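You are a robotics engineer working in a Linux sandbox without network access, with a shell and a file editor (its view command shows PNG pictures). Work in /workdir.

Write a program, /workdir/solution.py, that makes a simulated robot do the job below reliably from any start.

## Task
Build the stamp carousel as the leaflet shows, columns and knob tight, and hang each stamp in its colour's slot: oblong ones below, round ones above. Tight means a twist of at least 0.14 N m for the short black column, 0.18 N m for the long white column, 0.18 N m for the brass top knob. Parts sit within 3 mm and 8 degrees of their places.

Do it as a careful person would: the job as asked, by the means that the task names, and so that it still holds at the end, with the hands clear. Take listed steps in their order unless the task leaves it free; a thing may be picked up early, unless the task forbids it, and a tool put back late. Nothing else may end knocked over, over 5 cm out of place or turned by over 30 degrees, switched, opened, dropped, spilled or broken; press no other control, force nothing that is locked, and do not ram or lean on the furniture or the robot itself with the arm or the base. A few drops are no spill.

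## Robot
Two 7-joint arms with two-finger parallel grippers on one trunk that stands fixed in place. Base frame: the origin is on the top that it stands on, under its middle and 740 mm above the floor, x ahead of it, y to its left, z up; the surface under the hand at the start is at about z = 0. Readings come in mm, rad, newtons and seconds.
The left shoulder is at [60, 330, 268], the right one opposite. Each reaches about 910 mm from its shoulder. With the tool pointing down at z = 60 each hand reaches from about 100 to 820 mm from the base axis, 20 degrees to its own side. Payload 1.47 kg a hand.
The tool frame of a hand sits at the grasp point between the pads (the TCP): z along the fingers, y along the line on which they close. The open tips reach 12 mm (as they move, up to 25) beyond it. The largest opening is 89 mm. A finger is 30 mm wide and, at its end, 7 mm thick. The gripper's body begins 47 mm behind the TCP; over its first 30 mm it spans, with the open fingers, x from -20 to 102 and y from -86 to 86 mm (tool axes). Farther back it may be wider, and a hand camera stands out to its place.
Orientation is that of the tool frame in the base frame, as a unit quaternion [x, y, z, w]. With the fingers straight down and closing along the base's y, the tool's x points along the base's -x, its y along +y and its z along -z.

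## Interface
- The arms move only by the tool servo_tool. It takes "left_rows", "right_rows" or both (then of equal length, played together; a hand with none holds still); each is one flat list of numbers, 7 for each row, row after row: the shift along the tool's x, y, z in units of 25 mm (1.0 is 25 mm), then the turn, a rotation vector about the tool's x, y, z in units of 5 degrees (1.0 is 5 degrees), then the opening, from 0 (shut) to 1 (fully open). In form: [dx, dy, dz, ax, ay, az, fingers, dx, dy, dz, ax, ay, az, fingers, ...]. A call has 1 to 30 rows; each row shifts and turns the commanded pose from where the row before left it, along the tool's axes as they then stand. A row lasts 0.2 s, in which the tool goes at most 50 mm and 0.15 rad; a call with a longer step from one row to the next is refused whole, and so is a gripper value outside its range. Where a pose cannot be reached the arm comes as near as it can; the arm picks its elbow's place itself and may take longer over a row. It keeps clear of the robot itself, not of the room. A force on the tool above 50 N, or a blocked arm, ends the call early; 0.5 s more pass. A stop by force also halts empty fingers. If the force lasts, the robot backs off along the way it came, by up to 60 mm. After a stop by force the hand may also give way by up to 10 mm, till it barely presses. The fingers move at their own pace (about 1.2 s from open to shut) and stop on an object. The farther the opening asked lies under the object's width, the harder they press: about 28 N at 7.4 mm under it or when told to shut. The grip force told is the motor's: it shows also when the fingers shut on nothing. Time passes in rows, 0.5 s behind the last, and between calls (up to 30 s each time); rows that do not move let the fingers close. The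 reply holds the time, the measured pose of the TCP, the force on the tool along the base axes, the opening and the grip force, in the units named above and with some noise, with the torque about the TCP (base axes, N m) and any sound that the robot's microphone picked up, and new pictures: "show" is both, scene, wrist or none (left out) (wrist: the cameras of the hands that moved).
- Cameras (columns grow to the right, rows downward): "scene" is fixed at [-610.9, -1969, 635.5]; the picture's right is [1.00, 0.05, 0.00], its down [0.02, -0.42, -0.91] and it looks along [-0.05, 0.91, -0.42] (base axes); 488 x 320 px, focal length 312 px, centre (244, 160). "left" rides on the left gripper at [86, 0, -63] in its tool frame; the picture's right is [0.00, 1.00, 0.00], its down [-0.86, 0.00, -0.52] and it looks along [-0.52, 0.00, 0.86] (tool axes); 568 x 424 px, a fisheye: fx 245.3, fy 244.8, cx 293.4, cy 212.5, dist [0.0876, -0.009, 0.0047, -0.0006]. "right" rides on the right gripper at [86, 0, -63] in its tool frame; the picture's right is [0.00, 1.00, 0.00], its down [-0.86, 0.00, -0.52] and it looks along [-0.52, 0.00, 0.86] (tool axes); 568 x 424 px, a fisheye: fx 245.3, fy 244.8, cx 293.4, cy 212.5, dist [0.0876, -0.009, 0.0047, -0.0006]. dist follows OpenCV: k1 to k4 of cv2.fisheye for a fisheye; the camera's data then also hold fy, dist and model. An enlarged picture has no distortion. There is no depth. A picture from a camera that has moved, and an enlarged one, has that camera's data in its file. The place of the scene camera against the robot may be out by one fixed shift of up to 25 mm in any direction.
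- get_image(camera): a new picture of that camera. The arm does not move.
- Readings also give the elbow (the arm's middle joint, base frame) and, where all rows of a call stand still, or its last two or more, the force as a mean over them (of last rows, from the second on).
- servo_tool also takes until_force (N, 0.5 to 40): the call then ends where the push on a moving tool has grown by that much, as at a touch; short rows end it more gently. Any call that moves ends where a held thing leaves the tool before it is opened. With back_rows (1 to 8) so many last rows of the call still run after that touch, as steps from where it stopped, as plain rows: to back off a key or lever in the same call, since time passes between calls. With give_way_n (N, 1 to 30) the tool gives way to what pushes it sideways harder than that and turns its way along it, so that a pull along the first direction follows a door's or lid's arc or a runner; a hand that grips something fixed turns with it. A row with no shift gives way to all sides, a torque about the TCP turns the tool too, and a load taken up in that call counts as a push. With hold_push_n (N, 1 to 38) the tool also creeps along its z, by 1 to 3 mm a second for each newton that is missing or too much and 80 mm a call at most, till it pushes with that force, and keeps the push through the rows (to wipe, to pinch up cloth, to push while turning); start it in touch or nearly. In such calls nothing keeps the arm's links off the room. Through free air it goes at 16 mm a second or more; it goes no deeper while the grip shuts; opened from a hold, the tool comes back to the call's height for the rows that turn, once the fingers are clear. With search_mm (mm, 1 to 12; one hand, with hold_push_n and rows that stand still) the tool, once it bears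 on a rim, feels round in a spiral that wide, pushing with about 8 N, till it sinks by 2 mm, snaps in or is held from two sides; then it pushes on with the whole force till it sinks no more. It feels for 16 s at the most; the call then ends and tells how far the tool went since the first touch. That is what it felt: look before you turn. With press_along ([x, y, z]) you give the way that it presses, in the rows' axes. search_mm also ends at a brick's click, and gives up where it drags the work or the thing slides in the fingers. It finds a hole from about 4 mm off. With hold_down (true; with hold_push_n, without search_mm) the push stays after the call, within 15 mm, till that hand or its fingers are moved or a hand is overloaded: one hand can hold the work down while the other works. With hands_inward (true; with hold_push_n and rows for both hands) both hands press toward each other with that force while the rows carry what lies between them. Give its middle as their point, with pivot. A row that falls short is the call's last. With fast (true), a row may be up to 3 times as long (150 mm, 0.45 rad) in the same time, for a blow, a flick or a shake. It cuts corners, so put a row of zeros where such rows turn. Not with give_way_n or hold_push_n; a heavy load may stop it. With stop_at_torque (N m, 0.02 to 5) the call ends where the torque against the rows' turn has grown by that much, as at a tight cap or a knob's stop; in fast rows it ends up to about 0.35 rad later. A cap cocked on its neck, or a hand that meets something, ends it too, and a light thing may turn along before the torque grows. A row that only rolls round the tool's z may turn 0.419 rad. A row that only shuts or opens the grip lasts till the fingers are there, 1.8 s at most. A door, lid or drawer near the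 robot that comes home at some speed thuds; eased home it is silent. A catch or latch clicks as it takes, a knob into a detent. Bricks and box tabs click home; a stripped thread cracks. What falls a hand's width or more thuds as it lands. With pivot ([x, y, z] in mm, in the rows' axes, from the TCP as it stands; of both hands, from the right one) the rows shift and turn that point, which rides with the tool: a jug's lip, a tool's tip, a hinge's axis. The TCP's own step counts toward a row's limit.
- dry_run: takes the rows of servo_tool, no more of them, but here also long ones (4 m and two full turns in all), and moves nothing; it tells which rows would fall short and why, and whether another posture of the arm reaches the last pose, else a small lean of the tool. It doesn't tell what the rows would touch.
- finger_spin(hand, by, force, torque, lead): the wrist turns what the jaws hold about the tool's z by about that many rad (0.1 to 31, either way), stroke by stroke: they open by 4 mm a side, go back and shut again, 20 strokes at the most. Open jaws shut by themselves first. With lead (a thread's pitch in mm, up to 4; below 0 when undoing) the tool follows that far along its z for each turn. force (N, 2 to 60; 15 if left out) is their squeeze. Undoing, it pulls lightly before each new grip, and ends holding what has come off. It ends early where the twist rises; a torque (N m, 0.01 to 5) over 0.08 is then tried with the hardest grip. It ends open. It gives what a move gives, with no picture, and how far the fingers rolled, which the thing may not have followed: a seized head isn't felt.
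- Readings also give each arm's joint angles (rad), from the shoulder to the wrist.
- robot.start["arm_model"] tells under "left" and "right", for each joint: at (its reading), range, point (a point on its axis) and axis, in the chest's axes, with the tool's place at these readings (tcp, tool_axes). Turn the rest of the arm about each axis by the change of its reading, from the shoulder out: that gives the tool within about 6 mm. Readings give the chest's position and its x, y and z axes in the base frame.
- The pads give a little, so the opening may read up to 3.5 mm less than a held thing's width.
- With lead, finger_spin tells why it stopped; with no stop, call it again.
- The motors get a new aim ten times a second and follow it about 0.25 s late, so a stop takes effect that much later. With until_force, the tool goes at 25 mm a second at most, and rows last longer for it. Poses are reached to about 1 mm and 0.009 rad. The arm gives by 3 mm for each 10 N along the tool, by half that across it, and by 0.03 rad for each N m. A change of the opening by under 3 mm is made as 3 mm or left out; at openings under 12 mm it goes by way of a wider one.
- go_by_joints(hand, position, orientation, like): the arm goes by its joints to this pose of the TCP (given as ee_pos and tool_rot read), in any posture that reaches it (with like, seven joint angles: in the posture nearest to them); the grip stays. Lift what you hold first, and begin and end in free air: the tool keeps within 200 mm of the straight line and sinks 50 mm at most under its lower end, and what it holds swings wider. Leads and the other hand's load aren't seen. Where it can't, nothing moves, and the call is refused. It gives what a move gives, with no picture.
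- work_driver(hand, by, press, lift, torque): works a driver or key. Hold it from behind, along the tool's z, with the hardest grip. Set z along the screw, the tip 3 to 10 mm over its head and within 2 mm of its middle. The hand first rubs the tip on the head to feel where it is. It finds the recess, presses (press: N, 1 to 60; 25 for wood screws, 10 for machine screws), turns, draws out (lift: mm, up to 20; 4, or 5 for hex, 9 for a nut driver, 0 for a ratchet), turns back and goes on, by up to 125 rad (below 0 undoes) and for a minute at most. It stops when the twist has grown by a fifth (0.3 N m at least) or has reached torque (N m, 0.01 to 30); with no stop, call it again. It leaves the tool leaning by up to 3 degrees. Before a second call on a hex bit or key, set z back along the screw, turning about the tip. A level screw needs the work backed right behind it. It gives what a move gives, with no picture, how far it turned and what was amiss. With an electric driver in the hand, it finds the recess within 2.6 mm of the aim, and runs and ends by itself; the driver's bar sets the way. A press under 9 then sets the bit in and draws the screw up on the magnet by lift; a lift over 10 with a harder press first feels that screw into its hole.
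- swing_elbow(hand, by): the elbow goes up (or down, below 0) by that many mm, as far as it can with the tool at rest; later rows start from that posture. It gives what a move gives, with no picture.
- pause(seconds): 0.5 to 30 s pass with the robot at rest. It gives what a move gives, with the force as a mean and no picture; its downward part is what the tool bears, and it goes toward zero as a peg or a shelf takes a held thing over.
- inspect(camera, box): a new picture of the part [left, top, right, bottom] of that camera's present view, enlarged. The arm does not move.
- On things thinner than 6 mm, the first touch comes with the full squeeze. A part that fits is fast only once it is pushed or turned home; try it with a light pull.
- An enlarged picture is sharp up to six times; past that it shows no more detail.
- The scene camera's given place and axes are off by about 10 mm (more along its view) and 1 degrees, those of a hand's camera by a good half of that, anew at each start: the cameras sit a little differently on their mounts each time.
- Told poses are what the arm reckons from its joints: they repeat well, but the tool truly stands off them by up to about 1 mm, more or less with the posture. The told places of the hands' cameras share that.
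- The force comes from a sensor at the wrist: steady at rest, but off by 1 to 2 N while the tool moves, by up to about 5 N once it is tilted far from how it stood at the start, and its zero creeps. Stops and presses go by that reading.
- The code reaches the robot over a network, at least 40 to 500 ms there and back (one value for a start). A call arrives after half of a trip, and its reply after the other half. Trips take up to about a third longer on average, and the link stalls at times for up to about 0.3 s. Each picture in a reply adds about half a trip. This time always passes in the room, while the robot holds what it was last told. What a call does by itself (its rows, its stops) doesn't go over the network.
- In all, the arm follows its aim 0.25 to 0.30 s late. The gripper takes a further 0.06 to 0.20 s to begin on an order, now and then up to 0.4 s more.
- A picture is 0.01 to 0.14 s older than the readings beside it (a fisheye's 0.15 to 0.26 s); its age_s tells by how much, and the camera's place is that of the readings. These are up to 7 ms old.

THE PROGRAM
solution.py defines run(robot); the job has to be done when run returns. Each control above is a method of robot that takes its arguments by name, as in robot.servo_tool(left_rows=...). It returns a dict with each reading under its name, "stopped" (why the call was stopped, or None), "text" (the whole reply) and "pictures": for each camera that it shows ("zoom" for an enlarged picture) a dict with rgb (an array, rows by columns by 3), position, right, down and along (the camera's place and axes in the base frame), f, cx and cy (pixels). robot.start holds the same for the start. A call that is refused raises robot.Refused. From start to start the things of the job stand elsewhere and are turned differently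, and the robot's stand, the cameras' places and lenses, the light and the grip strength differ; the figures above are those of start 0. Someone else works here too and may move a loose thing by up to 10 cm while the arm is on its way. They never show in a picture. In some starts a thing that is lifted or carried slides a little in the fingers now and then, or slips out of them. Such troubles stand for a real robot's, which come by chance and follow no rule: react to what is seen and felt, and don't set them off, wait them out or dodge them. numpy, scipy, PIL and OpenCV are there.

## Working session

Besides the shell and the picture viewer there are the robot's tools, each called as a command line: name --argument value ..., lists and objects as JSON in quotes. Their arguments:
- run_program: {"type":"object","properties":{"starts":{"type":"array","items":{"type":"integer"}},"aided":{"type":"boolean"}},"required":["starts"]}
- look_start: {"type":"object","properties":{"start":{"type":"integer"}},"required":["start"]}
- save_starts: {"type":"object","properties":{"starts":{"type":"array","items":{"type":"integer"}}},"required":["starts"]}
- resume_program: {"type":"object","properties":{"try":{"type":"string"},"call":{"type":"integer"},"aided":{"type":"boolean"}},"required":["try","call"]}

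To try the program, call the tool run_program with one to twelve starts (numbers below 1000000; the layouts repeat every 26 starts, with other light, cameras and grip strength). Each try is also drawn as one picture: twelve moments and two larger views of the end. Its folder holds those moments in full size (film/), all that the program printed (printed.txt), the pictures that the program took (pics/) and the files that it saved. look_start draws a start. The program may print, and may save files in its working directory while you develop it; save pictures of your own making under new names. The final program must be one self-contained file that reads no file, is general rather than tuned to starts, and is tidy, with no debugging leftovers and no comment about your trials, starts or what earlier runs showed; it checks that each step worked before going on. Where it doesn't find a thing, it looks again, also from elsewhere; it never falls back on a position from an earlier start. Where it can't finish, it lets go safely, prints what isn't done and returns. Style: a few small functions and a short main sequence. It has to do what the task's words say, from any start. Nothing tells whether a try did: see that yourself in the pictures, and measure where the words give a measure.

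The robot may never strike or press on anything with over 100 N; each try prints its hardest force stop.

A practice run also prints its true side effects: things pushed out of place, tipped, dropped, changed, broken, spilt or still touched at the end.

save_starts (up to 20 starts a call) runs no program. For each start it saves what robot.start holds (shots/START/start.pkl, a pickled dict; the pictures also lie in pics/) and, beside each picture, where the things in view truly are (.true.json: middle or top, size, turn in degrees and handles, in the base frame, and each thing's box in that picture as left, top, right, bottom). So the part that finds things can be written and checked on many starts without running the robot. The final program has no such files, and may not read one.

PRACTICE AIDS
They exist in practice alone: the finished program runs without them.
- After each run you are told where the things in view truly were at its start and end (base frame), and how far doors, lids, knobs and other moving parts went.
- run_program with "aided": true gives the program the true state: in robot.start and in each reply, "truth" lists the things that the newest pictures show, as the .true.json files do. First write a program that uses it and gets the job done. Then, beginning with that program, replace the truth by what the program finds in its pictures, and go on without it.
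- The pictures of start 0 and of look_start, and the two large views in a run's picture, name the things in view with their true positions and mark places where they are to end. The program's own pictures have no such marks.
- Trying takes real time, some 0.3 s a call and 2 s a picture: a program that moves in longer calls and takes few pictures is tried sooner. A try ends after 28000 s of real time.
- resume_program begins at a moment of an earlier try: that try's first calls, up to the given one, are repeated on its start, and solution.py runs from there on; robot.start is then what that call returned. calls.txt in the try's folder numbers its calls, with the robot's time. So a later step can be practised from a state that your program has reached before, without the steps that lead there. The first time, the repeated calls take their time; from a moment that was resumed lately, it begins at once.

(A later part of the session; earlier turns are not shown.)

run_program --starts '[87,88,89,90,91,93,94]' --aided true

```text
start 87: the program ran to its end; ended at 1400 s after 674 calls; force stops 0; side effects: none; picture: runs/047_start87/film.png
truly, at the start (base frame, mm): large slotted disc middle [245.0, 420.0, 8.0], turned 171.0 degrees; red oblong stamp middle [428.0, -188.0, 33.0], turned 158.0 degrees; orange oblong stamp middle [261.0, -17.0, 33.0], turned 31.0 degrees; yellow oblong stamp middle [477.0, -19.0, 33.0], turned -142.0 degrees; green oblong stamp middle [347.0, -148.0, 33.0], turned -97.0 degrees; teal oblong stamp middle [421.0, 254.0, 33.0], turned 168.0 degrees; blue oblong stamp middle [448.0, 195.0, 33.0], turned 87.0 degrees; purple oblong stamp middle [257.0, -148.0, 33.0], turned 85.0 degrees; black oblong stamp middle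 [180.0, -43.0, 33.0], turned 24.0 degrees; small slotted disc middle [514.0, 449.0, 8.0], turned -140.0 degrees; red round stamp middle [271.0, -221.0, 33.0], turned -20.0 degrees; white round stamp middle [487.0, -222.0, 33.0], turned -121.0 degrees; green round stamp middle [319.0, 2.0, 33.0], turned 18.0 degrees; yellow round stamp middle [201.0, -337.0, 33.0], turned 146.0 degrees; blue round stamp middle [326.0, -78.0, 33.0], turned -116.0 degrees; black round stamp middle [64.0, -129.0, 33.0], turned 92.0 degrees
truly, at the end (base frame, mm): large slotted disc middle [318.0, 112.0, 94.0], turned -89.0 degrees; red oblong stamp middle [319.0, 38.0, 79.0], turned 1.0 degrees; orange oblong stamp middle [372.0, 60.0, 79.0], turned 43.0 degrees; yellow oblong stamp middle [393.0, 113.0, 79.0], turned 91.0 degrees; green oblong stamp middle [370.0, 166.0, 79.0], turned 135.0 degrees; teal oblong stamp middle [318.0, 187.0, 79.0], turned -179.0 degrees; blue oblong stamp middle [265.0, 163.0, 79.0], turned -134.0 degrees; purple oblong stamp middle [244.0, 111.0, 79.0], turned -90.0 degrees; black oblong stamp middle [267.0, 58.0, 79.0], turned -44.0 degrees; small slotted disc middle [318.0, 112.0, 184.0], turned -90.0 degrees; red round stamp middle [318.0, 63.0, 169.0], turned -137.0 degrees; white round stamp middle [360.0, 87.0, 169.0], turned -150.0 degrees; green round stamp middle [360.0, 137.0, 169.0], turned 36.0 degrees; yellow round stamp middle [318.0, 162.0, 169.0], turned -48.0 degrees; blue round stamp middle [275.0, 137.0, 169.0], turned 7.0 degrees; black round stamp middle [275.0, 88.0, 169.0], turned -40.0 degrees
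[141] Trying again: the large disc is not where it was.
[674] The carousel is built and all stamps hang in their slots.

start 88: the program ran to its end; ended at 1876 s after 901 calls; force stops 0; side effects: none; picture: runs/047_start88/film.png
truly, at the start (base frame, mm): large slotted disc middle [228.0, 511.0, 8.0], turned -36.0 degrees; red oblong stamp middle [454.0, -18.0, 33.0], turned 173.0 degrees; orange oblong stamp middle [432.0, 57.0, 33.0], turned -33.0 degrees; yellow oblong stamp middle [248.0, -94.0, 33.0], turned 2.0 degrees; green oblong stamp middle [189.0, 109.0, 33.0], turned -17.0 degrees; teal oblong stamp middle [332.0, 235.0, 33.0], turned -4.0 degrees; blue oblong stamp middle [380.0, -288.0, 33.0], turned 145.0 degrees; purple oblong stamp middle [414.0, -154.0, 33.0], turned -163.0 degrees; black oblong stamp middle [310.0, -90.0, 33.0], turned 118.0 degrees; small slotted disc middle [579.0, 540.0, 8.0], turned -1.0 degrees; red round stamp middle [442.0, -216.0, 33.0], turned 55.0 degrees; white round stamp middle [483.0, -343.0, 33.0], turned 157.0 degrees; green round stamp middle [374.0, -212.0, 33.0], turned -128.0 degrees; yellow round stamp middle [331.0, -365.0, 33.0], turned -133.0 degrees; blue round stamp middle [399.0, -87.0, 33.0], turned 118.0 degrees; black round stamp middle [459.0, -88.0, 33.0], turned -165.0 degrees
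truly, at the end (base frame, mm): large slotted disc middle [316.0, 109.0, 94.0], turned -91.0 degrees; red oblong stamp middle [314.0, 34.0, 79.0], turned -1.0 degrees; orange oblong stamp middle [367.0, 54.0, 79.0], turned 42.0 degrees; yellow oblong stamp middle [391.0, 107.0, 79.0], turned 88.0 degrees; green oblong stamp middle [370.0, 160.0, 79.0], turned 133.0 degrees; teal oblong stamp middle [318.0, 183.0, 79.0], turned 179.0 degrees; blue oblong stamp middle [264.0, 162.0, 79.0], turned -137.0 degrees; purple oblong stamp middle [242.0, 111.0, 79.0], turned -93.0 degrees; black oblong stamp middle [263.0, 57.0, 79.0], turned -46.0 degrees; small slotted disc middle [316.0, 109.0, 184.0], turned -91.0 degrees; red round stamp middle [315.0, 59.0, 169.0], turned -53.0 degrees; white round stamp middle [358.0, 84.0, 169.0], turned 143.0 degrees; green round stamp middle [359.0, 133.0, 169.0], turned -105.0 degrees; yellow round stamp middle [317.0, 158.0, 169.0], turned -22.0 degrees; blue round stamp middle [274.0, 135.0, 169.0], turned -114.0 degrees; black round stamp middle [273.0, 85.0, 169.0], turned -11.0 degrees
truly, parts that move: first tall cupboard door turns from 0 (shut) to 90 (open) degrees: 0 at the start, 0 to 0 on the way, 0 at the end
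[358] Trying again: the yellow oblong stamp slipped out of the fingers.
[901] The carousel is built and all stamps hang in their slots.

start 89: the program ran to its end; ended at 1687 s after 805 calls; force stops 0; side effects: none; picture: runs/047_start89/film.png
truly, at the start (base frame, mm): large slotted disc middle [265.0, 384.0, 8.0], turned -172.0 degrees; red oblong stamp middle [367.0, 25.0, 33.0], turned 117.0 degrees; orange oblong stamp middle [394.0, 192.0, 33.0], turned -97.0 degrees; yellow oblong stamp middle [388.0, 101.0, 33.0], turned -164.0 degrees; green oblong stamp middle [413.0, -116.0, 33.0], turned -71.0 degrees; teal oblong stamp middle [270.0, -111.0, 33.0], turned -140.0 degrees; blue oblong stamp middle [143.0, 140.0, 33.0], turned -102.0 degrees; black oblong stamp middle [98.0, 58.0, 33.0], turned 173.0 degrees; small slotted disc middle [318.0, 635.0, 8.0], turned 51.0 degrees; red round stamp middle [195.0, -153.0, 33.0], turned -90.0 degrees; white round stamp middle [196.0, -356.0, 33.0], turned -30.0 degrees; green round stamp middle [299.0, -31.0, 33.0], turned -56.0 degrees; yellow round stamp middle [201.0, -264.0, 33.0], turned -141.0 degrees; blue round stamp middle [438.0, 42.0, 33.0], turned 67.0 degrees; black round stamp middle [359.0, -263.0, 33.0], turned 80.0 degrees; long white column middle [425.0, 340.0, 13.0], turned 125.0 degrees
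truly, at the end (base frame, mm): large slotted disc middle [268.0, 162.0, 94.0], turned -90.0 degrees; red oblong stamp middle [267.0, 87.0, 79.0], turned 0.0 degrees; orange oblong stamp middle [320.0, 109.0, 79.0], turned 45.0 degrees; yellow oblong stamp middle [342.0, 162.0, 79.0], turned 89.0 degrees; green oblong stamp middle [320.0, 214.0, 79.0], turned 134.0 degrees; teal oblong stamp middle [268.0, 236.0, 79.0], turned -180.0 degrees; blue oblong stamp middle [214.0, 214.0, 79.0], turned -139.0 degrees; purple oblong stamp middle [194.0, 162.0, 79.0], turned -90.0 degrees; black oblong stamp middle [215.0, 109.0, 79.0], turned -45.0 degrees; small slotted disc middle [268.0, 161.0, 184.0], turned -89.0 degrees; red round stamp middle [268.0, 112.0, 169.0], turned -104.0 degrees; white round stamp middle [311.0, 139.0, 169.0], turned -77.0 degrees; green round stamp middle [309.0, 188.0, 169.0], turned -60.0 degrees; yellow round stamp middle [267.0, 210.0, 169.0], turned -36.0 degrees; blue round stamp middle [224.0, 185.0, 169.0], turned -76.0 degrees; black round stamp middle [225.0, 137.0, 169.0], turned -113.0 degrees
truly, parts that move: first tall cupboard door turns from 0 (shut) to 90 (open) degrees: 0 at the start, 0 to 0 on the way, 0 at the end
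[111] Trying again: the white round stamp is nowhere to be seen.
[466] Trying again: there is no free way for the left arm.
[706] Trying again: there is no free way for the left arm.
[707] Trying again: there is no free way for the left arm.
[722] Trying again: there is no free way for the left arm.
[723] Trying again: there is no free way for the left arm.
[724] Trying again: there is no free way for the left arm.
[805] The carousel is built and all stamps hang in their slots.

start 90: the program ran to its end; ended at 1426 s after 666 calls; force stops 0; side effects: none; picture: runs/047_start90/film.png
truly, at the start (base frame, mm): large slotted disc middle [255.0, 349.0, 8.0], turned 62.0 degrees; red oblong stamp middle [382.0, -353.0, 33.0], turned -14.0 degrees; orange oblong stamp middle [402.0, -215.0, 33.0], turned 27.0 degrees; yellow oblong stamp middle [129.0, -77.0, 33.0], turned -135.0 degrees; green oblong stamp middle [271.0, -332.0, 33.0], turned 178.0 degrees; teal oblong stamp middle [261.0, -272.0, 33.0], turned -106.0 degrees; blue oblong stamp middle [184.0, -8.0, 33.0], turned -87.0 degrees; purple oblong stamp middle [148.0, -160.0, 33.0], turned -58.0 degrees; black oblong stamp middle [351.0, -288.0, 33.0], turned -70.0 degrees; small slotted disc middle [515.0, 457.0, 8.0], turned -155.0 degrees; red round stamp middle [337.0, -465.0, 33.0], turned -97.0 degrees; white round stamp middle [240.0, -438.0, 33.0], turned -1.0 degrees; green round stamp middle [441.0, -365.0, 33.0], turned -84.0 degrees; yellow round stamp middle [397.0, -474.0, 33.0], turned 100.0 degrees; blue round stamp middle [459.0, -85.0, 33.0], turned 72.0 degrees; black round stamp middle [496.0, -216.0, 33.0], turned 83.0 degrees
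truly, at the end (base frame, mm): large slotted disc middle [318.0, 12.0, 94.0], turned -90.0 degrees; red oblong stamp middle [318.0, -62.0, 79.0], turned 0.0 degrees; orange oblong stamp middle [371.0, -40.0, 79.0], turned 44.0 degrees; yellow oblong stamp middle [392.0, 13.0, 79.0], turned 90.0 degrees; green oblong stamp middle [370.0, 64.0, 79.0], turned 135.0 degrees; teal oblong stamp middle [318.0, 86.0, 79.0], turned 179.0 degrees; blue oblong stamp middle [266.0, 64.0, 79.0], turned -135.0 degrees; purple oblong stamp middle [244.0, 12.0, 79.0], turned -88.0 degrees; black oblong stamp middle [266.0, -41.0, 79.0], turned -45.0 degrees; small slotted disc middle [317.0, 12.0, 184.0], turned -84.0 degrees; red round stamp middle [323.0, -38.0, 169.0], turned -155.0 degrees; white round stamp middle [362.0, -8.0, 169.0], turned 126.0 degrees; green round stamp middle [358.0, 41.0, 169.0], turned -28.0 degrees; yellow round stamp middle [312.0, 61.0, 169.0], turned -127.0 degrees; blue round stamp middle [272.0, 31.0, 169.0], turned -147.0 degrees; black round stamp middle [277.0, -16.0, 169.0], turned -59.0 degrees
truly, parts that move: first tall cupboard door turns from 0 (shut) to 90 (open) degrees: 0 at the start, 0 to 0 on the way, 0 at the end
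[666] The carousel is built and all stamps hang in their slots.

start 91: the program ran to its end; ended at 1537 s after 708 calls; force stops 0; side effects: none; picture: runs/047_start91/film.png
truly, at the start (base frame, mm): large slotted disc middle [230.0, 209.0, 8.0], turned 176.0 degrees; red oblong stamp middle [167.0, -450.0, 33.0], turned 122.0 degrees; orange oblong stamp middle [453.0, 2.0, 33.0], turned 131.0 degrees; yellow oblong stamp middle [421.0, -240.0, 33.0], turned 116.0 degrees; green oblong stamp middle [232.0, -610.0, 33.0], turned -147.0 degrees; teal oblong stamp middle [272.0, -398.0, 33.0], turned -103.0 degrees; blue oblong stamp middle [454.0, -386.0, 33.0], turned 35.0 degrees; purple oblong stamp middle [224.0, -205.0, 33.0], turned -109.0 degrees; black oblong stamp middle [557.0, -439.0, 33.0], turned 81.0 degrees; small slotted disc middle [585.0, 270.0, 8.0], turned -15.0 degrees; red round stamp middle [488.0, -187.0, 33.0], turned 170.0 degrees; white round stamp middle [328.0, -366.0, 33.0], turned -43.0 degrees; green round stamp middle [100.0, -487.0, 33.0], turned -136.0 degrees; yellow round stamp middle [454.0, -298.0, 33.0], turned -90.0 degrees; blue round stamp middle [246.0, -480.0, 33.0], turned -159.0 degrees; black round stamp middle [248.0, -279.0, 33.0], turned 112.0 degrees
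truly, at the end (base frame, mm): large slotted disc middle [318.0, -88.0, 94.0], turned -90.0 degrees; red oblong stamp middle [318.0, -163.0, 79.0], turned -1.0 degrees; orange oblong stamp middle [371.0, -141.0, 79.0], turned 45.0 degrees; yellow oblong stamp middle [392.0, -89.0, 79.0], turned 89.0 degrees; blue oblong stamp middle [266.0, -35.0, 79.0], turned -136.0 degrees; purple oblong stamp middle [244.0, -88.0, 79.0], turned -91.0 degrees; black oblong stamp middle [265.0, -140.0, 79.0], turned -45.0 degrees; small slotted disc middle [318.0, -88.0, 184.0], turned -91.0 degrees; red round stamp middle [316.0, -137.0, 169.0], turned 30.0 degrees; white round stamp middle [360.0, -113.0, 169.0], turned -52.0 degrees; green round stamp middle [361.0, -64.0, 169.0], turned 163.0 degrees; yellow round stamp middle [320.0, -39.0, 169.0], turned 7.0 degrees; blue round stamp middle [276.0, -62.0, 169.0], turned 45.0 degrees; black round stamp middle [275.0, -113.0, 169.0], turned -84.0 degrees; long white column middle [318.0, -88.0, 151.0], turned 110.0 degrees; brass top knob middle [318.0, -88.0, 207.0], turned -80.0 degrees
truly, parts that move: first tall cupboard door turns from 0 (shut) to 90 (open) degrees: 0 at the start, 0 to 0 on the way, 0 at the end
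[708] The carousel is built and all stamps hang in their slots.

start 93: the program ran to its end; ended at 1558 s after 701 calls; force stops 0; side effects: none; picture: runs/047_start93/film.png
truly, at the start (base frame, mm): large slotted disc middle [245.0, 390.0, 8.0], turned -176.0 degrees; red oblong stamp middle [342.0, -259.0, 33.0], turned -71.0 degrees; orange oblong stamp middle [498.0, -76.0, 33.0], turned 135.0 degrees; yellow oblong stamp middle [307.0, -329.0, 33.0], turned -42.0 degrees; green oblong stamp middle [199.0, -120.0, 33.0], turned 82.0 degrees; teal oblong stamp middle [321.0, 206.0, 33.0], turned 113.0 degrees; blue oblong stamp middle [416.0, -141.0, 33.0], turned -128.0 degrees; purple oblong stamp middle [81.0, -178.0, 33.0], turned 38.0 degrees; black oblong stamp middle [494.0, -205.0, 33.0], turned -16.0 degrees; small slotted disc middle [465.0, 372.0, 8.0], turned -136.0 degrees; red round stamp middle [452.0, -457.0, 33.0], turned -135.0 degrees; white round stamp middle [194.0, -304.0, 33.0], turned -92.0 degrees; green round stamp middle [424.0, -219.0, 33.0], turned 92.0 degrees; yellow round stamp middle [335.0, -117.0, 33.0], turned 135.0 degrees; blue round stamp middle [360.0, 148.0, 33.0], turned 43.0 degrees; black round stamp middle [163.0, -411.0, 33.0], turned -155.0 degrees
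truly, at the end (base frame, mm): large slotted disc middle [318.0, 12.0, 94.0], turned -89.0 degrees; red oblong stamp middle [320.0, -63.0, 79.0], turned 0.0 degrees; orange oblong stamp middle [371.0, -41.0, 79.0], turned 48.0 degrees; yellow oblong stamp middle [393.0, 12.0, 79.0], turned 90.0 degrees; green oblong stamp middle [371.0, 64.0, 79.0], turned 135.0 degrees; teal oblong stamp middle [318.0, 86.0, 79.0], turned -179.0 degrees; blue oblong stamp middle [266.0, 65.0, 79.0], turned -135.0 degrees; purple oblong stamp middle [244.0, 11.0, 79.0], turned -92.0 degrees; black oblong stamp middle [267.0, -41.0, 79.0], turned -44.0 degrees; small slotted disc middle [318.0, 12.0, 184.0], turned -91.0 degrees; red round stamp middle [318.0, -38.0, 169.0], turned 152.0 degrees; white round stamp middle [361.0, -12.0, 169.0], turned -150.0 degrees; green round stamp middle [361.0, 36.0, 169.0], turned 121.0 degrees; yellow round stamp middle [320.0, 61.0, 169.0], turned -158.0 degrees; blue round stamp middle [276.0, 37.0, 169.0], turned 175.0 degrees; black round stamp middle [276.0, -13.0, 169.0], turned 78.0 degrees
[701] The carousel is built and all stamps hang in their slots.

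start 94: the program ran to its end; ended at 558 s after 303 calls; force stops 0; side effects: none; picture: runs/047_start94/film.png
truly, at the start (base frame, mm): large slotted disc middle [242.0, 369.0, 8.0], turned -97.0 degrees; red oblong stamp middle [246.0, -208.0, 33.0], turned -89.0 degrees; orange oblong stamp middle [117.0, -213.0, 33.0], turned -162.0 degrees; yellow oblong stamp middle [469.0, -29.0, 33.0], turned -112.0 degrees; green oblong stamp middle [196.0, -235.0, 33.0], turned 112.0 degrees; teal oblong stamp middle [294.0, -170.0, 33.0], turned 175.0 degrees; blue oblong stamp middle [341.0, 168.0, 33.0], turned 73.0 degrees; purple oblong stamp middle [527.0, -399.0, 33.0], turned -24.0 degrees; black oblong stamp middle [400.0, -242.0, 33.0], turned -44.0 degrees; small slotted disc middle [504.0, 415.0, 8.0], turned 38.0 degrees; red round stamp middle [300.0, -255.0, 33.0], turned -125.0 degrees; white round stamp middle [244.0, -377.0, 33.0], turned 147.0 degrees; green round stamp middle [326.0, -441.0, 33.0], turned 66.0 degrees; yellow round stamp middle [408.0, -343.0, 33.0], turned 31.0 degrees; blue round stamp middle [454.0, -161.0, 33.0], turned -163.0 degrees; black round stamp middle [278.0, -101.0, 33.0], turned -52.0 degrees
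truly, at the end (base frame, mm): large slotted disc middle [242.0, 369.0, 8.0], turned -97.0 degrees; red oblong stamp middle [246.0, -208.0, 33.0], turned -89.0 degrees; orange oblong stamp middle [117.0, -213.0, 33.0], turned -162.0 degrees; yellow oblong stamp middle [469.0, -29.0, 33.0], turned -112.0 degrees; green oblong stamp middle [196.0, -235.0, 33.0], turned 112.0 degrees; teal oblong stamp middle [294.0, -170.0, 33.0], turned 175.0 degrees; purple oblong stamp middle [527.0, -399.0, 33.0], turned -24.0 degrees; black oblong stamp middle [400.0, -242.0, 33.0], turned -44.0 degrees; small slotted disc middle [504.0, 415.0, 8.0], turned 38.0 degrees; red round stamp middle [300.0, -255.0, 33.0], turned -125.0 degrees; white round stamp middle [244.0, -377.0, 33.0], turned 147.0 degrees; green round stamp middle [326.0, -441.0, 33.0], turned 66.0 degrees; yellow round stamp middle [408.0, -343.0, 33.0], turned 31.0 degrees; blue round stamp middle [454.0, -161.0, 33.0], turned -163.0 degrees; black round stamp middle [278.0, -101.0, 33.0], turned -52.0 degrees; short black column middle [350.0, 28.0, 58.0], turned 122.0 degrees
truly, parts that move: first tall cupboard door turns from 0 (shut) to 90 (open) degrees: 0 at the start, 0 to 0 on the way, 0 at the end
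[100] Trying again: the short black column is not where it was.
[112] Trying again: the short black column slipped out of the fingers.
[176] Trying again: the short black column is nowhere to be seen.
[236] Trying again: the short black column is nowhere to be seen.
[303] Trying again: the short black column is nowhere to be seen.
```

```bash
cd /workdir; wc -l src/*; ls runs | tail -15; cat lg.sh; cat bx.py
```

```text
   12 src/00_head.py
  144 src/10_geometry.py
  145 src/15_things.py
   94 src/20_arm.py
  233 src/25_vision.py
  241 src/30_hand.py
   85 src/40_cell.py
  357 src/50_find.py
  225 src/60_plan.py
  247 src/70_steps.py
   77 src/80_main.py
 1860 total
044_start4
045_start70
046_start80
046_start81
046_start83
046_start84
046_start85
046_start86
047_start87
047_start88
047_start89
047_start90
047_start91
047_start93
047_start94
# lg.sh RUN from to : compact call log
awk -v a=$2 -v b=$3 '{ if ($1 ~ /^[0-9]+$/) n=$1; if (n>=a && n<=b) print }' runs/$1/log.txt | grep -v "get_image\|STATE" | sed "s, hardest press.*so far: [0-9]*,," | sed 's/{position: [^}]*}//; s/servo_tool //; s/go_by_joints/go/; s/until_force/uf/; s/stopped in row \([0-9]*\) ([a-z]* hand): TOUCH.*/TOUCH\1/; s/: /:/g; s/press_along[^]]*]//; s/,d:\[0.0,0.0,0.0\]//' | if [ -z "$T" ]; then sed 's/ T\[[^]]*\]//'; else cat; fi | cut -c1-${W:-170}
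import sys,glob,pickle,json
# usage: bx.py [stop=NAME] [run=RUN call=N]
o=dict(a.split('=') for a in sys.argv[1:])
src=''.join(open(f).read() for f in sorted(glob.glob('src/*.py')))
if 'final' in o: open('solution.py','w').write(src); sys.exit()
state=start=None
if 'run' in o:
    d=sorted(glob.glob('runs/'+o['run']))[-1]; state=pickle.load(open(d+'/states.pkl','rb'))[int(o['call'])]
    s=pickle.load(open(d+'/rec.pkl','rb'))[0][2]; start=json.loads(json.dumps({k:s[k] for k in('arm_model','chest position')},default=lambda a:a.tolist()))
open('solution.py','w').write(src+open('devlog.py').read()+f'STOP={o.get("stop")!r}\nSTATE={state!r}\nSTART={start!r}\n'+open('body.py').read()+(open(o['exp']).read() if 'exp' in o else ''))
```

```bash
cd /workdir; cat src/00_head.py src/10_geometry.py src/15_things.py src/20_arm.py
```

```text
from contextlib import suppress
from functools import lru_cache
from itertools import islice, product

import cv2
import numpy as np
from scipy.optimize import least_squares
from scipy.sparse.csgraph import dijkstra
from scipy.spatial.distance import cdist
from scipy.spatial.transform import Rotation


# ---------------------------------------------------------------- geometry

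X, Y, Z = np.eye(3)
RANDOM = np.random.default_rng(0)


class Trouble(Exception):
    """A step did not work out and has to be planned anew."""


class NoWay(Trouble):
    """An arm cannot get to a posture."""


def turn(axis, angle):
    x, y, z = axis
    k = np.array([[0, -z, y], [z, 0, -x], [-y, x, 0]])
    return np.eye(3) + np.sin(angle) * k + (1 - np.cos(angle)) * k @ k


def rotvec(matrix):
    return Rotation.from_matrix(matrix).as_rotvec()


def from_rotvec(vector):
    return Rotation.from_rotvec(vector).as_matrix()


def unit(v):
    return v / (np.linalg.norm(v, axis=-1, keepdims=True) + 1e-12)


def heading(angle):
    return np.array([np.cos(angle), np.sin(angle), 0.0])


def circle(count):
    return np.array([heading(2 * np.pi * k / count) for k in range(count)])


def bearing(v):
    return np.arctan2(v[1], v[0])


def wrap(angle, period=2 * np.pi):
    return (angle + period / 2) % period - period / 2


def frame(z, x):
    """Axes with the given z, and an x as near as can be to the given one."""
    y = unit(np.cross(z, x))
    return np.stack([np.cross(y, unit(z)), y, unit(z)], 1)


def down(yaw):
    """Tool axes with the fingers straight down and the camera toward yaw."""
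    return frame(-Z, heading(yaw))


class Pose:
    def __init__(self, p=(0, 0, 0), R=np.eye(3)):
        self.p, self.R = np.array(p, float), R

    def __matmul__(self, other):
        if isinstance(other, Pose):
            return Pose(self.p + self.R @ other.p, self.R @ other.R)
        return np.asarray(other) @ self.R.T + self.p

    def __add__(self, shift):
        return Pose(self.p + shift, self.R)

    def __sub__(self, shift):
        return Pose(self.p - shift, self.R)

    def inverse(self):
        return Pose(-self.R.T @ self.p, self.R.T)

    def nudged(self, shift, spin=(0, 0, 0)):
        """Shifted along and turned about its own axes."""
        return self @ Pose(shift, from_rotvec(spin))

    @property
    def yaw(self):
        return bearing(self.R[:, 0])

    @property
    def axis(self):
        return self.R[:, 2]


def upright(position, yaw=0.0):
    return Pose(position, turn(Z, yaw))


def apart(a, b):
    """The distance between two points as seen from above."""
    return np.hypot(*(a - b)[:2])


def alike(a, b):
    return np.linalg.norm(a.p - b.p) < 30 and np.linalg.norm(rotvec(a.R.T @ b.R)) < 0.6


class Solids:
    """Boxes and cylinders, each given as (pose, half sizes); a cylinder has two: radius and half length."""

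    def __init__(self, items):
        self.p = np.array([pose.p for pose, _ in items])[:, None]
        self.R = np.array([pose.R for pose, _ in items])
        self.half = np.array([[h[0], h[-2] if len(h) == 3 else 1e6, h[-1]] for _, h in items])[:, None]
        self.round = np.array([len(h) == 2 for _, h in items])[:, None]

    def gap(self, balls):
        """The distance of each ball (x, y, z, radius) from the nearest solid."""
        local = np.abs((balls[:, :3] - self.p) @ self.R)
        local[..., 0] = np.where(self.round, np.hypot(local[..., 0], local[..., 1]), local[..., 0])
        out = local - self.half
        distance = np.linalg.norm(np.maximum(out, 0), axis=2) + np.minimum(out.max(2), 0)
        return distance.min(0) - balls[:, 3]

    def hide(self, points, eye):
        """For each solid and point, whether the solid stands between the point and the eye."""
        start, way = (eye - self.p) @ self.R, (points - eye) @ self.R + 1e-9
        middle, spread = -start / way, self.half / np.abs(way)
        first, last = (middle - spread).max(2), (middle + spread).min(2)
        square = (way[..., :2] ** 2).sum(2)
        middle = -(start[..., :2] * way[..., :2]).sum(2) / square
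        spread = middle ** 2 + (self.half[..., 0] ** 2 - (start[..., :2] ** 2).sum(2)) / square
        spread = np.where(self.round, np.sqrt(np.maximum(spread, 0)), np.inf)
        return np.minimum(np.minimum(last, middle + spread), 0.997) > np.maximum(np.maximum(first, middle - spread), 0)


def ball_gap(a, b):
    return (cdist(a[:, :3], b[:, :3]) - a[:, 3:] - b[:, 3]).min()


def ball_row(a, b, radius, count):
    return np.c_[np.linspace(a, b, count), np.full(count, radius)]


def placed(pose, balls):
    return np.c_[pose @ balls[:, :3], balls[:, 3]]


# ---------------------------------------------------------------- the things of the job

LOWER_COLOURS = 'red', 'orange', 'yellow', 'green', 'teal', 'blue', 'purple', 'black'
UPPER_COLOURS = 'red', 'white', 'green', 'yellow', 'blue', 'black'
LYING = frame(X, Z)


class Part:
    """A convex piece of a thing, in the thing's frame."""

    def __init__(self, colour, corners, is_round=True):
        self.colour, self.corners = colour, corners
        low, high = corners.min(0), corners.max(0)
        self.middle, half = (low + high) / 2, (high - low) / 2
        self.half = half[::2] if is_round else half
        spread = corners[np.linspace(0, len(corners) - 1, 19).astype(int)] - self.middle
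        self.probes = self.middle + np.vstack([0.75 * spread, 0.35 * spread[::4]])


def turned(colour, *profile, at=0):
    """A part of round section, from its (radius, height) pairs."""
    ring = circle(48 if profile[0][0] > 40 else 24)
    return Part(colour, at + np.vstack([radius * ring + height * Z for radius, height in profile]))


class Kind:
    """A thing's shape, standing on its origin with z up, and how it is gripped."""

    def __init__(self, parts, main, tips, width, marks=(), notches=(), labels=(), sides=(), rests=(Pose(),), turns=1):
        self.parts, self.main = parts, parts[main]
        self.marks, self.notches, self.labels = list(marks), list(notches), list(labels)
        self.telling = {0, main, -1} | {k for k, part in enumerate(parts) if part.colour == 'steel'}
        self.tips, self.width = tips, width  # from above: the fingertips' height and what they close on
        self.sides = sides  # the heights at which it can be taken from the side
        self.rests, self.turns = rests, turns  # how it may lie on the table, the usual way first
        self.height = max(part.corners[:, 2].max() for part in parts)
        self.radius = max(np.hypot(*part.corners[:, :2].T).max() for part in parts)
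        self.is_plate = self.radius > 50
        self.balls = np.vstack([covering(part) for part in parts])

    def rests_as_usual(self, pose):
        return abs(pose.axis[2] - self.rests[0].axis[2]) < 0.3


def covering(part):
    """Balls that fill out a part, for keeping it clear of things while it is carried."""
    half = part.half
    if len(half) == 3:
        return np.array([[x, y, part.middle[2], half[2]] for x in (-4, 4) for y in np.linspace(-14, 14, 4)])
    if half[0] > 40:
        return np.array([[*(r * heading(a) + part.middle), 4] for r in (half[0] - 4, 0.6 * half[0])
                         for a in np.linspace(0, 2 * np.pi, 32, endpoint=False)])
    radius = min(half)
    if half[0] > 1.2 * radius:
        return np.array([[*((half[0] - radius) * heading(a) + part.middle), radius] for a in np.arange(6) * np.pi / 3])
    end = (half[1] - radius) * Z
    return ball_row(part.middle - end, part.middle + end, radius, int(end[2] / radius * 1.5) + 2)


def column_kind(colour, length):
    parts = [turned(colour, (12.7, 0), (12.7, length)), turned('steel', (3.6, length), (3.6, length + 24))]
    rims = [turned(colour, (12.6, -0.2), (12.6, -0.1)), turned('black', (4, -0.2), (4, -0.1))]
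    return Kind(parts, 0, length - 24, 26, notches=rims, sides=[14, 21, 6, 0, *range(30, length, 8)],
                rests=[Pose(12.6 * Z, LYING), Pose()])


def disc_kind(radius, colours):
    slots = {colour: 2 * np.pi * k / len(colours) for k, colour in enumerate(colours)}
    dots = [turned(colour, (7.2, 3.1), (7.2, 3.2), at=(radius - 37) * heading(a)) for colour, a in slots.items()]
    notch = np.array([(radius - x, y, 3.1) for x in (3, 22) for y in (-6.2, 6.2)])
    kind = Kind([turned('grey', (radius, 0), (radius, 3)), turned('grey', (15.8, 3), (15.8, 15))], 0, 5.5, 31,
                marks=dots, notches=[Part('not grey', notch @ turn(Z, a).T) for a in slots.values()], turns=48)
    kind.slots, kind.hook = slots, radius - 18  # where a stamp hangs
    return kind


def cuboid(colour, *spans):
    return Part(colour, np.array(list(product(*spans)), float), is_round=False)


def stamp_kind(colour, oblong):
    """The label of an oblong stamp faces its x."""
    labels = [cuboid('paper', (9.6, 9.9), (-21, 21), (2, 15.4))] if oblong else []
    if oblong:
        block = cuboid('wood or paper', (-9.5, 9.5), (-20.7, 20.7), (2.3, 15.8))
        lying = [Pose(10 * Z, LYING), Pose(21 * Z, turn(Y, 0.2) @ frame(X, Y))]
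    else:
        block, lying = turned('wood', (13.5, 0), (13.5, 15)), [Pose(13.5 * Z, turn(Y, 0.05) @ LYING)]
    head = turned(colour, (5, 40), (8.5, 42), (10.3, 45), (11, 50), (11, 56), (10, 60), (7.5, 63.3), (3.5, 65))
    return Kind([block, turned(colour, (4.3, 15), (4.3, 40)), head], 2, 44, 22, labels=labels, sides=(10, 4, 16),
                rests=[Pose(), *lying], turns=24 if oblong else 1)


BASE = Kind([turned('black', (75, 0), (75, 9)), turned('black', (16, 12), (16, 24)),
             turned('steel', (4, 24), (4, 33))], 0, 14.5, 32)
KNOB = Kind([turned('yellow', (12, 0), (12, 10)), turned('yellow', (12, 10), (15.6, 11.3), (15.6, 25), (11.2, 29.8))], 1, 11, 32,
            sides=(-6,), rests=[Pose(), Pose(16 * Z, LYING)])


class Thing:
    def __init__(self, name, kind, support=None, seat=Pose(), twist=0.0, keyed=False):
        self.name, self.kind = name, kind
        self.support, self.seat = support, seat  # what it belongs on, and its pose in that thing's frame
        self.twist, self.keyed = twist, keyed  # the twist that it must hold, and whether it must face a given way
        self.hangs = seat.p[2] < 0
        self.pose, self.last_seen = None, None  # the pose is None while it is lost or held
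        self.seated, self.tight = support is None, not twist
        self.sought = False  # whether it has been looked for in vain
        self.label = 0.0  # how sure it is that an oblong stamp's label is where its pose says

    @property
    def place(self):
        return self.support.pose @ self.seat

    @property
    def mounted(self):
        """Whether it is on the carousel, well seated or not."""
        return self.pose.p[2] > 22.5

    def faces_right(self, pose):
        return not self.keyed or abs(wrap(pose.yaw - self.place.yaw)) < np.radians(5.5)

    def rests_on(self, other):
        return self is other or bool(self.support and self.support.rests_on(other))

    def solids(self, pose=None, parts=None):
        return [((pose or self.pose) @ Pose(part.middle), part.half) for part in parts or self.kind.parts]


def stamps_for(disc, oblong):
    return [Thing(f'{colour} {"oblong" if oblong else "round"} stamp', stamp_kind(colour, oblong), disc,
                  upright(disc.kind.hook * heading(angle) - 40 * Z, angle), keyed=oblong)
            for colour, angle in disc.kind.slots.items()]


def job_list(base):
    """The things to be fitted, in the leaflet's order."""
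    short = Thing('short black column', column_kind('black', 62), base, Pose(24 * Z), twist=0.14)
    large = Thing('large disc', disc_kind(91.5, LOWER_COLOURS), base, upright(86 * Z, np.radians(-89.5)), keyed=True)
    long = Thing('long white column', column_kind('white', 74), large, Pose(16 * Z), twist=0.18)
    small = Thing('small disc', disc_kind(66.5, UPPER_COLOURS), large, upright(90 * Z, np.radians(6.5)), keyed=True)
    knob = Thing('brass knob', KNOB, small, Pose(16 * Z), twist=0.18)
    return [short, large, long, *stamps_for(large, True), small, knob, *stamps_for(small, False)]


# ---------------------------------------------------------------- the arms

FULL_OPENING = 88.8
JOINT_MARGIN = 0.04


def fingertip(opening):
    """How far the fingertips reach beyond the TCP."""
    return np.sqrt(55 ** 2 - (opening / 2 - 9.5) ** 2) - 30


@lru_cache(None)
def hand_balls(opening):
    """Balls that cover the gripper and its camera, in the tool frame."""
    tip, half, balls = fingertip(opening), opening / 2, []
    for side in (1, -1):
        balls += [(x, side * (half + 3.5), tip - 4, 4) for x in (-11, -4, 4, 11)]
        balls += [(x, side * (half + 6.5), tip - z, 7) for x in (-8, 0, 8) for z in (15, 26, 37)]
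        balls += [(0, side * (half + 7), tip - 48, 14), (0, side * (half + 25), tip - 60, 13),
                  (0, side * (41 + 0.38 * opening), -40 - 0.26 * opening, 13),
                  (0, side * 29, -64, 25), (0, side * 17, -102, 37), (0, side * 15, -140, 41),
                  (-46, side * 6, -90, 15), (-46, side * 6, -106, 15), (86, side * 4, -72, 22)]
    return np.array(balls + [(0, 0, -64, 25), (55, 0, -105, 20), (84, 0, -88, 20)], float)


class Kinematics:
    def __init__(self, model, chest):
        self.at, self.limits = np.array(model['at']), np.array(model['range'])
        self.points, self.axes = np.array(model['point']) + chest, unit(np.array(model['axis']))
        self.tool = Pose(np.array(model['tcp']) + chest, np.array(model['tool_axes']).T)
        self.shoulder = self.points[0]

    def chain(self, q):
        """The tool's pose, and a point on and the direction of each joint's axis."""
        R, shift, points, axes = np.eye(3), np.zeros(3), [], []
        for point, axis, angle in zip(self.points, self.axes, q - self.at):
            points.append(R @ point + shift)
            axes.append(R @ axis)
            R = R @ turn(axis, angle)
            shift = points[-1] - R @ point
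        return Pose(shift, R) @ self.tool, np.array(points), np.array(axes)

    def allows(self, q):
        return q is not None and (np.abs(q - self.limits.mean(1)) < np.ptp(self.limits, axis=1) / 2 - JOINT_MARGIN).all()

    def slack(self, q):
        """How far the elbow is from being folded shut; close to that it swings out by itself in straight moves."""
        return self.limits[3, 1] - q[3]

    def solve(self, pose, seed):
        """Joint angles near the seed, with its third joint kept and without regard to stops, that reach the pose."""
        q, free = np.array(seed, float), [0, 1, 3, 4, 5, 6]
        for _ in range(25):
            tool, points, axes = self.chain(q)
            error = np.r_[(pose.p - tool.p) / 300, rotvec(pose.R @ tool.R.T)]
            if np.abs(error).max() < 1e-3:
                return wrap(q - self.limits.mean(1)) + self.limits.mean(1)
            jacobian = np.c_[np.cross(axes, tool.p - points) / 300, axes].T[:, free]
            step = np.linalg.solve(jacobian.T @ jacobian + 1e-4 * np.eye(6), jacobian.T @ error)
            q[free] += step * min(1, 0.7 / np.abs(step).max())
        return None

    def postures(self, pose):
        """Postures that reach the pose, the one with the elbow straight above first."""
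        wrist = pose @ [0, 0, -240] - self.shoulder
        reach, sense = np.hypot(*wrist[:2]), self.axes[0, 2]
        for swivel in (0, 0.5, -0.5, 1.0, -1.0) if 125 < reach and np.linalg.norm(wrist) < 740 else ():
            q = np.array([sense * bearing(wrist) - swivel, (reach - 480) / 380, swivel, 2.2, 0, 0.9, 0])
            q[6] = -sense * bearing(self.chain(q)[0].R.T @ pose.R[:, 0])
            q = self.solve(pose, q)
            if self.allows(q):
                yield q

    def folded(self, facing, roll=0, lean=0.75):
        """The posture with the hand drawn in and up toward that bearing, fingers down."""
        return np.array([self.axes[0, 2] * facing, -lean, 0, 2.3, 0, 0.84 + lean, roll])

    def body(self, q):
        """The tool's pose, balls round the arm's near part and balls round its far part."""
        tool, points, axes = self.chain(q)
        shoulder, elbow, wrist = points[1], points[3], points[4]
        along = axes[4] * np.sign(axes[4] @ (wrist - elbow))
        foot, bend, out = shoulder * [1, 1, 0], wrist - 228 * along, -self.axes[0, 2] * axes  # the arms are mirror images
        near = [ball_row(foot + 30 * Z, foot + 78 * Z, 67, 2), ball_row(foot + 125 * Z, shoulder, 55, 4),
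                ball_row(shoulder - 88 * out[1], shoulder + 25 * out[1], 47, 3),
                ball_row(0.67 * shoulder + 0.33 * points[2] - 55 * out[1], points[2], 56, 4)]
        far = [ball_row(elbow - 5 * out[3], elbow + 85 * out[3], 56, 3),
               ball_row(elbow + 84 * out[3], bend + 82 * out[3], 46, 3)[1:],
               ball_row(bend + 12 * out[3], bend + 100 * along, 52, 3),
               ball_row(wrist - 75 * along + 45 * out[5], wrist + 55 * out[5], 45, 2),
               ball_row(wrist, tool @ [0, 0, -250], 46, 2), ball_row(tool @ [0, 0, -212], tool @ [0, 0, -175], 46, 2)]
        return tool, np.vstack(near), np.vstack(far)
```

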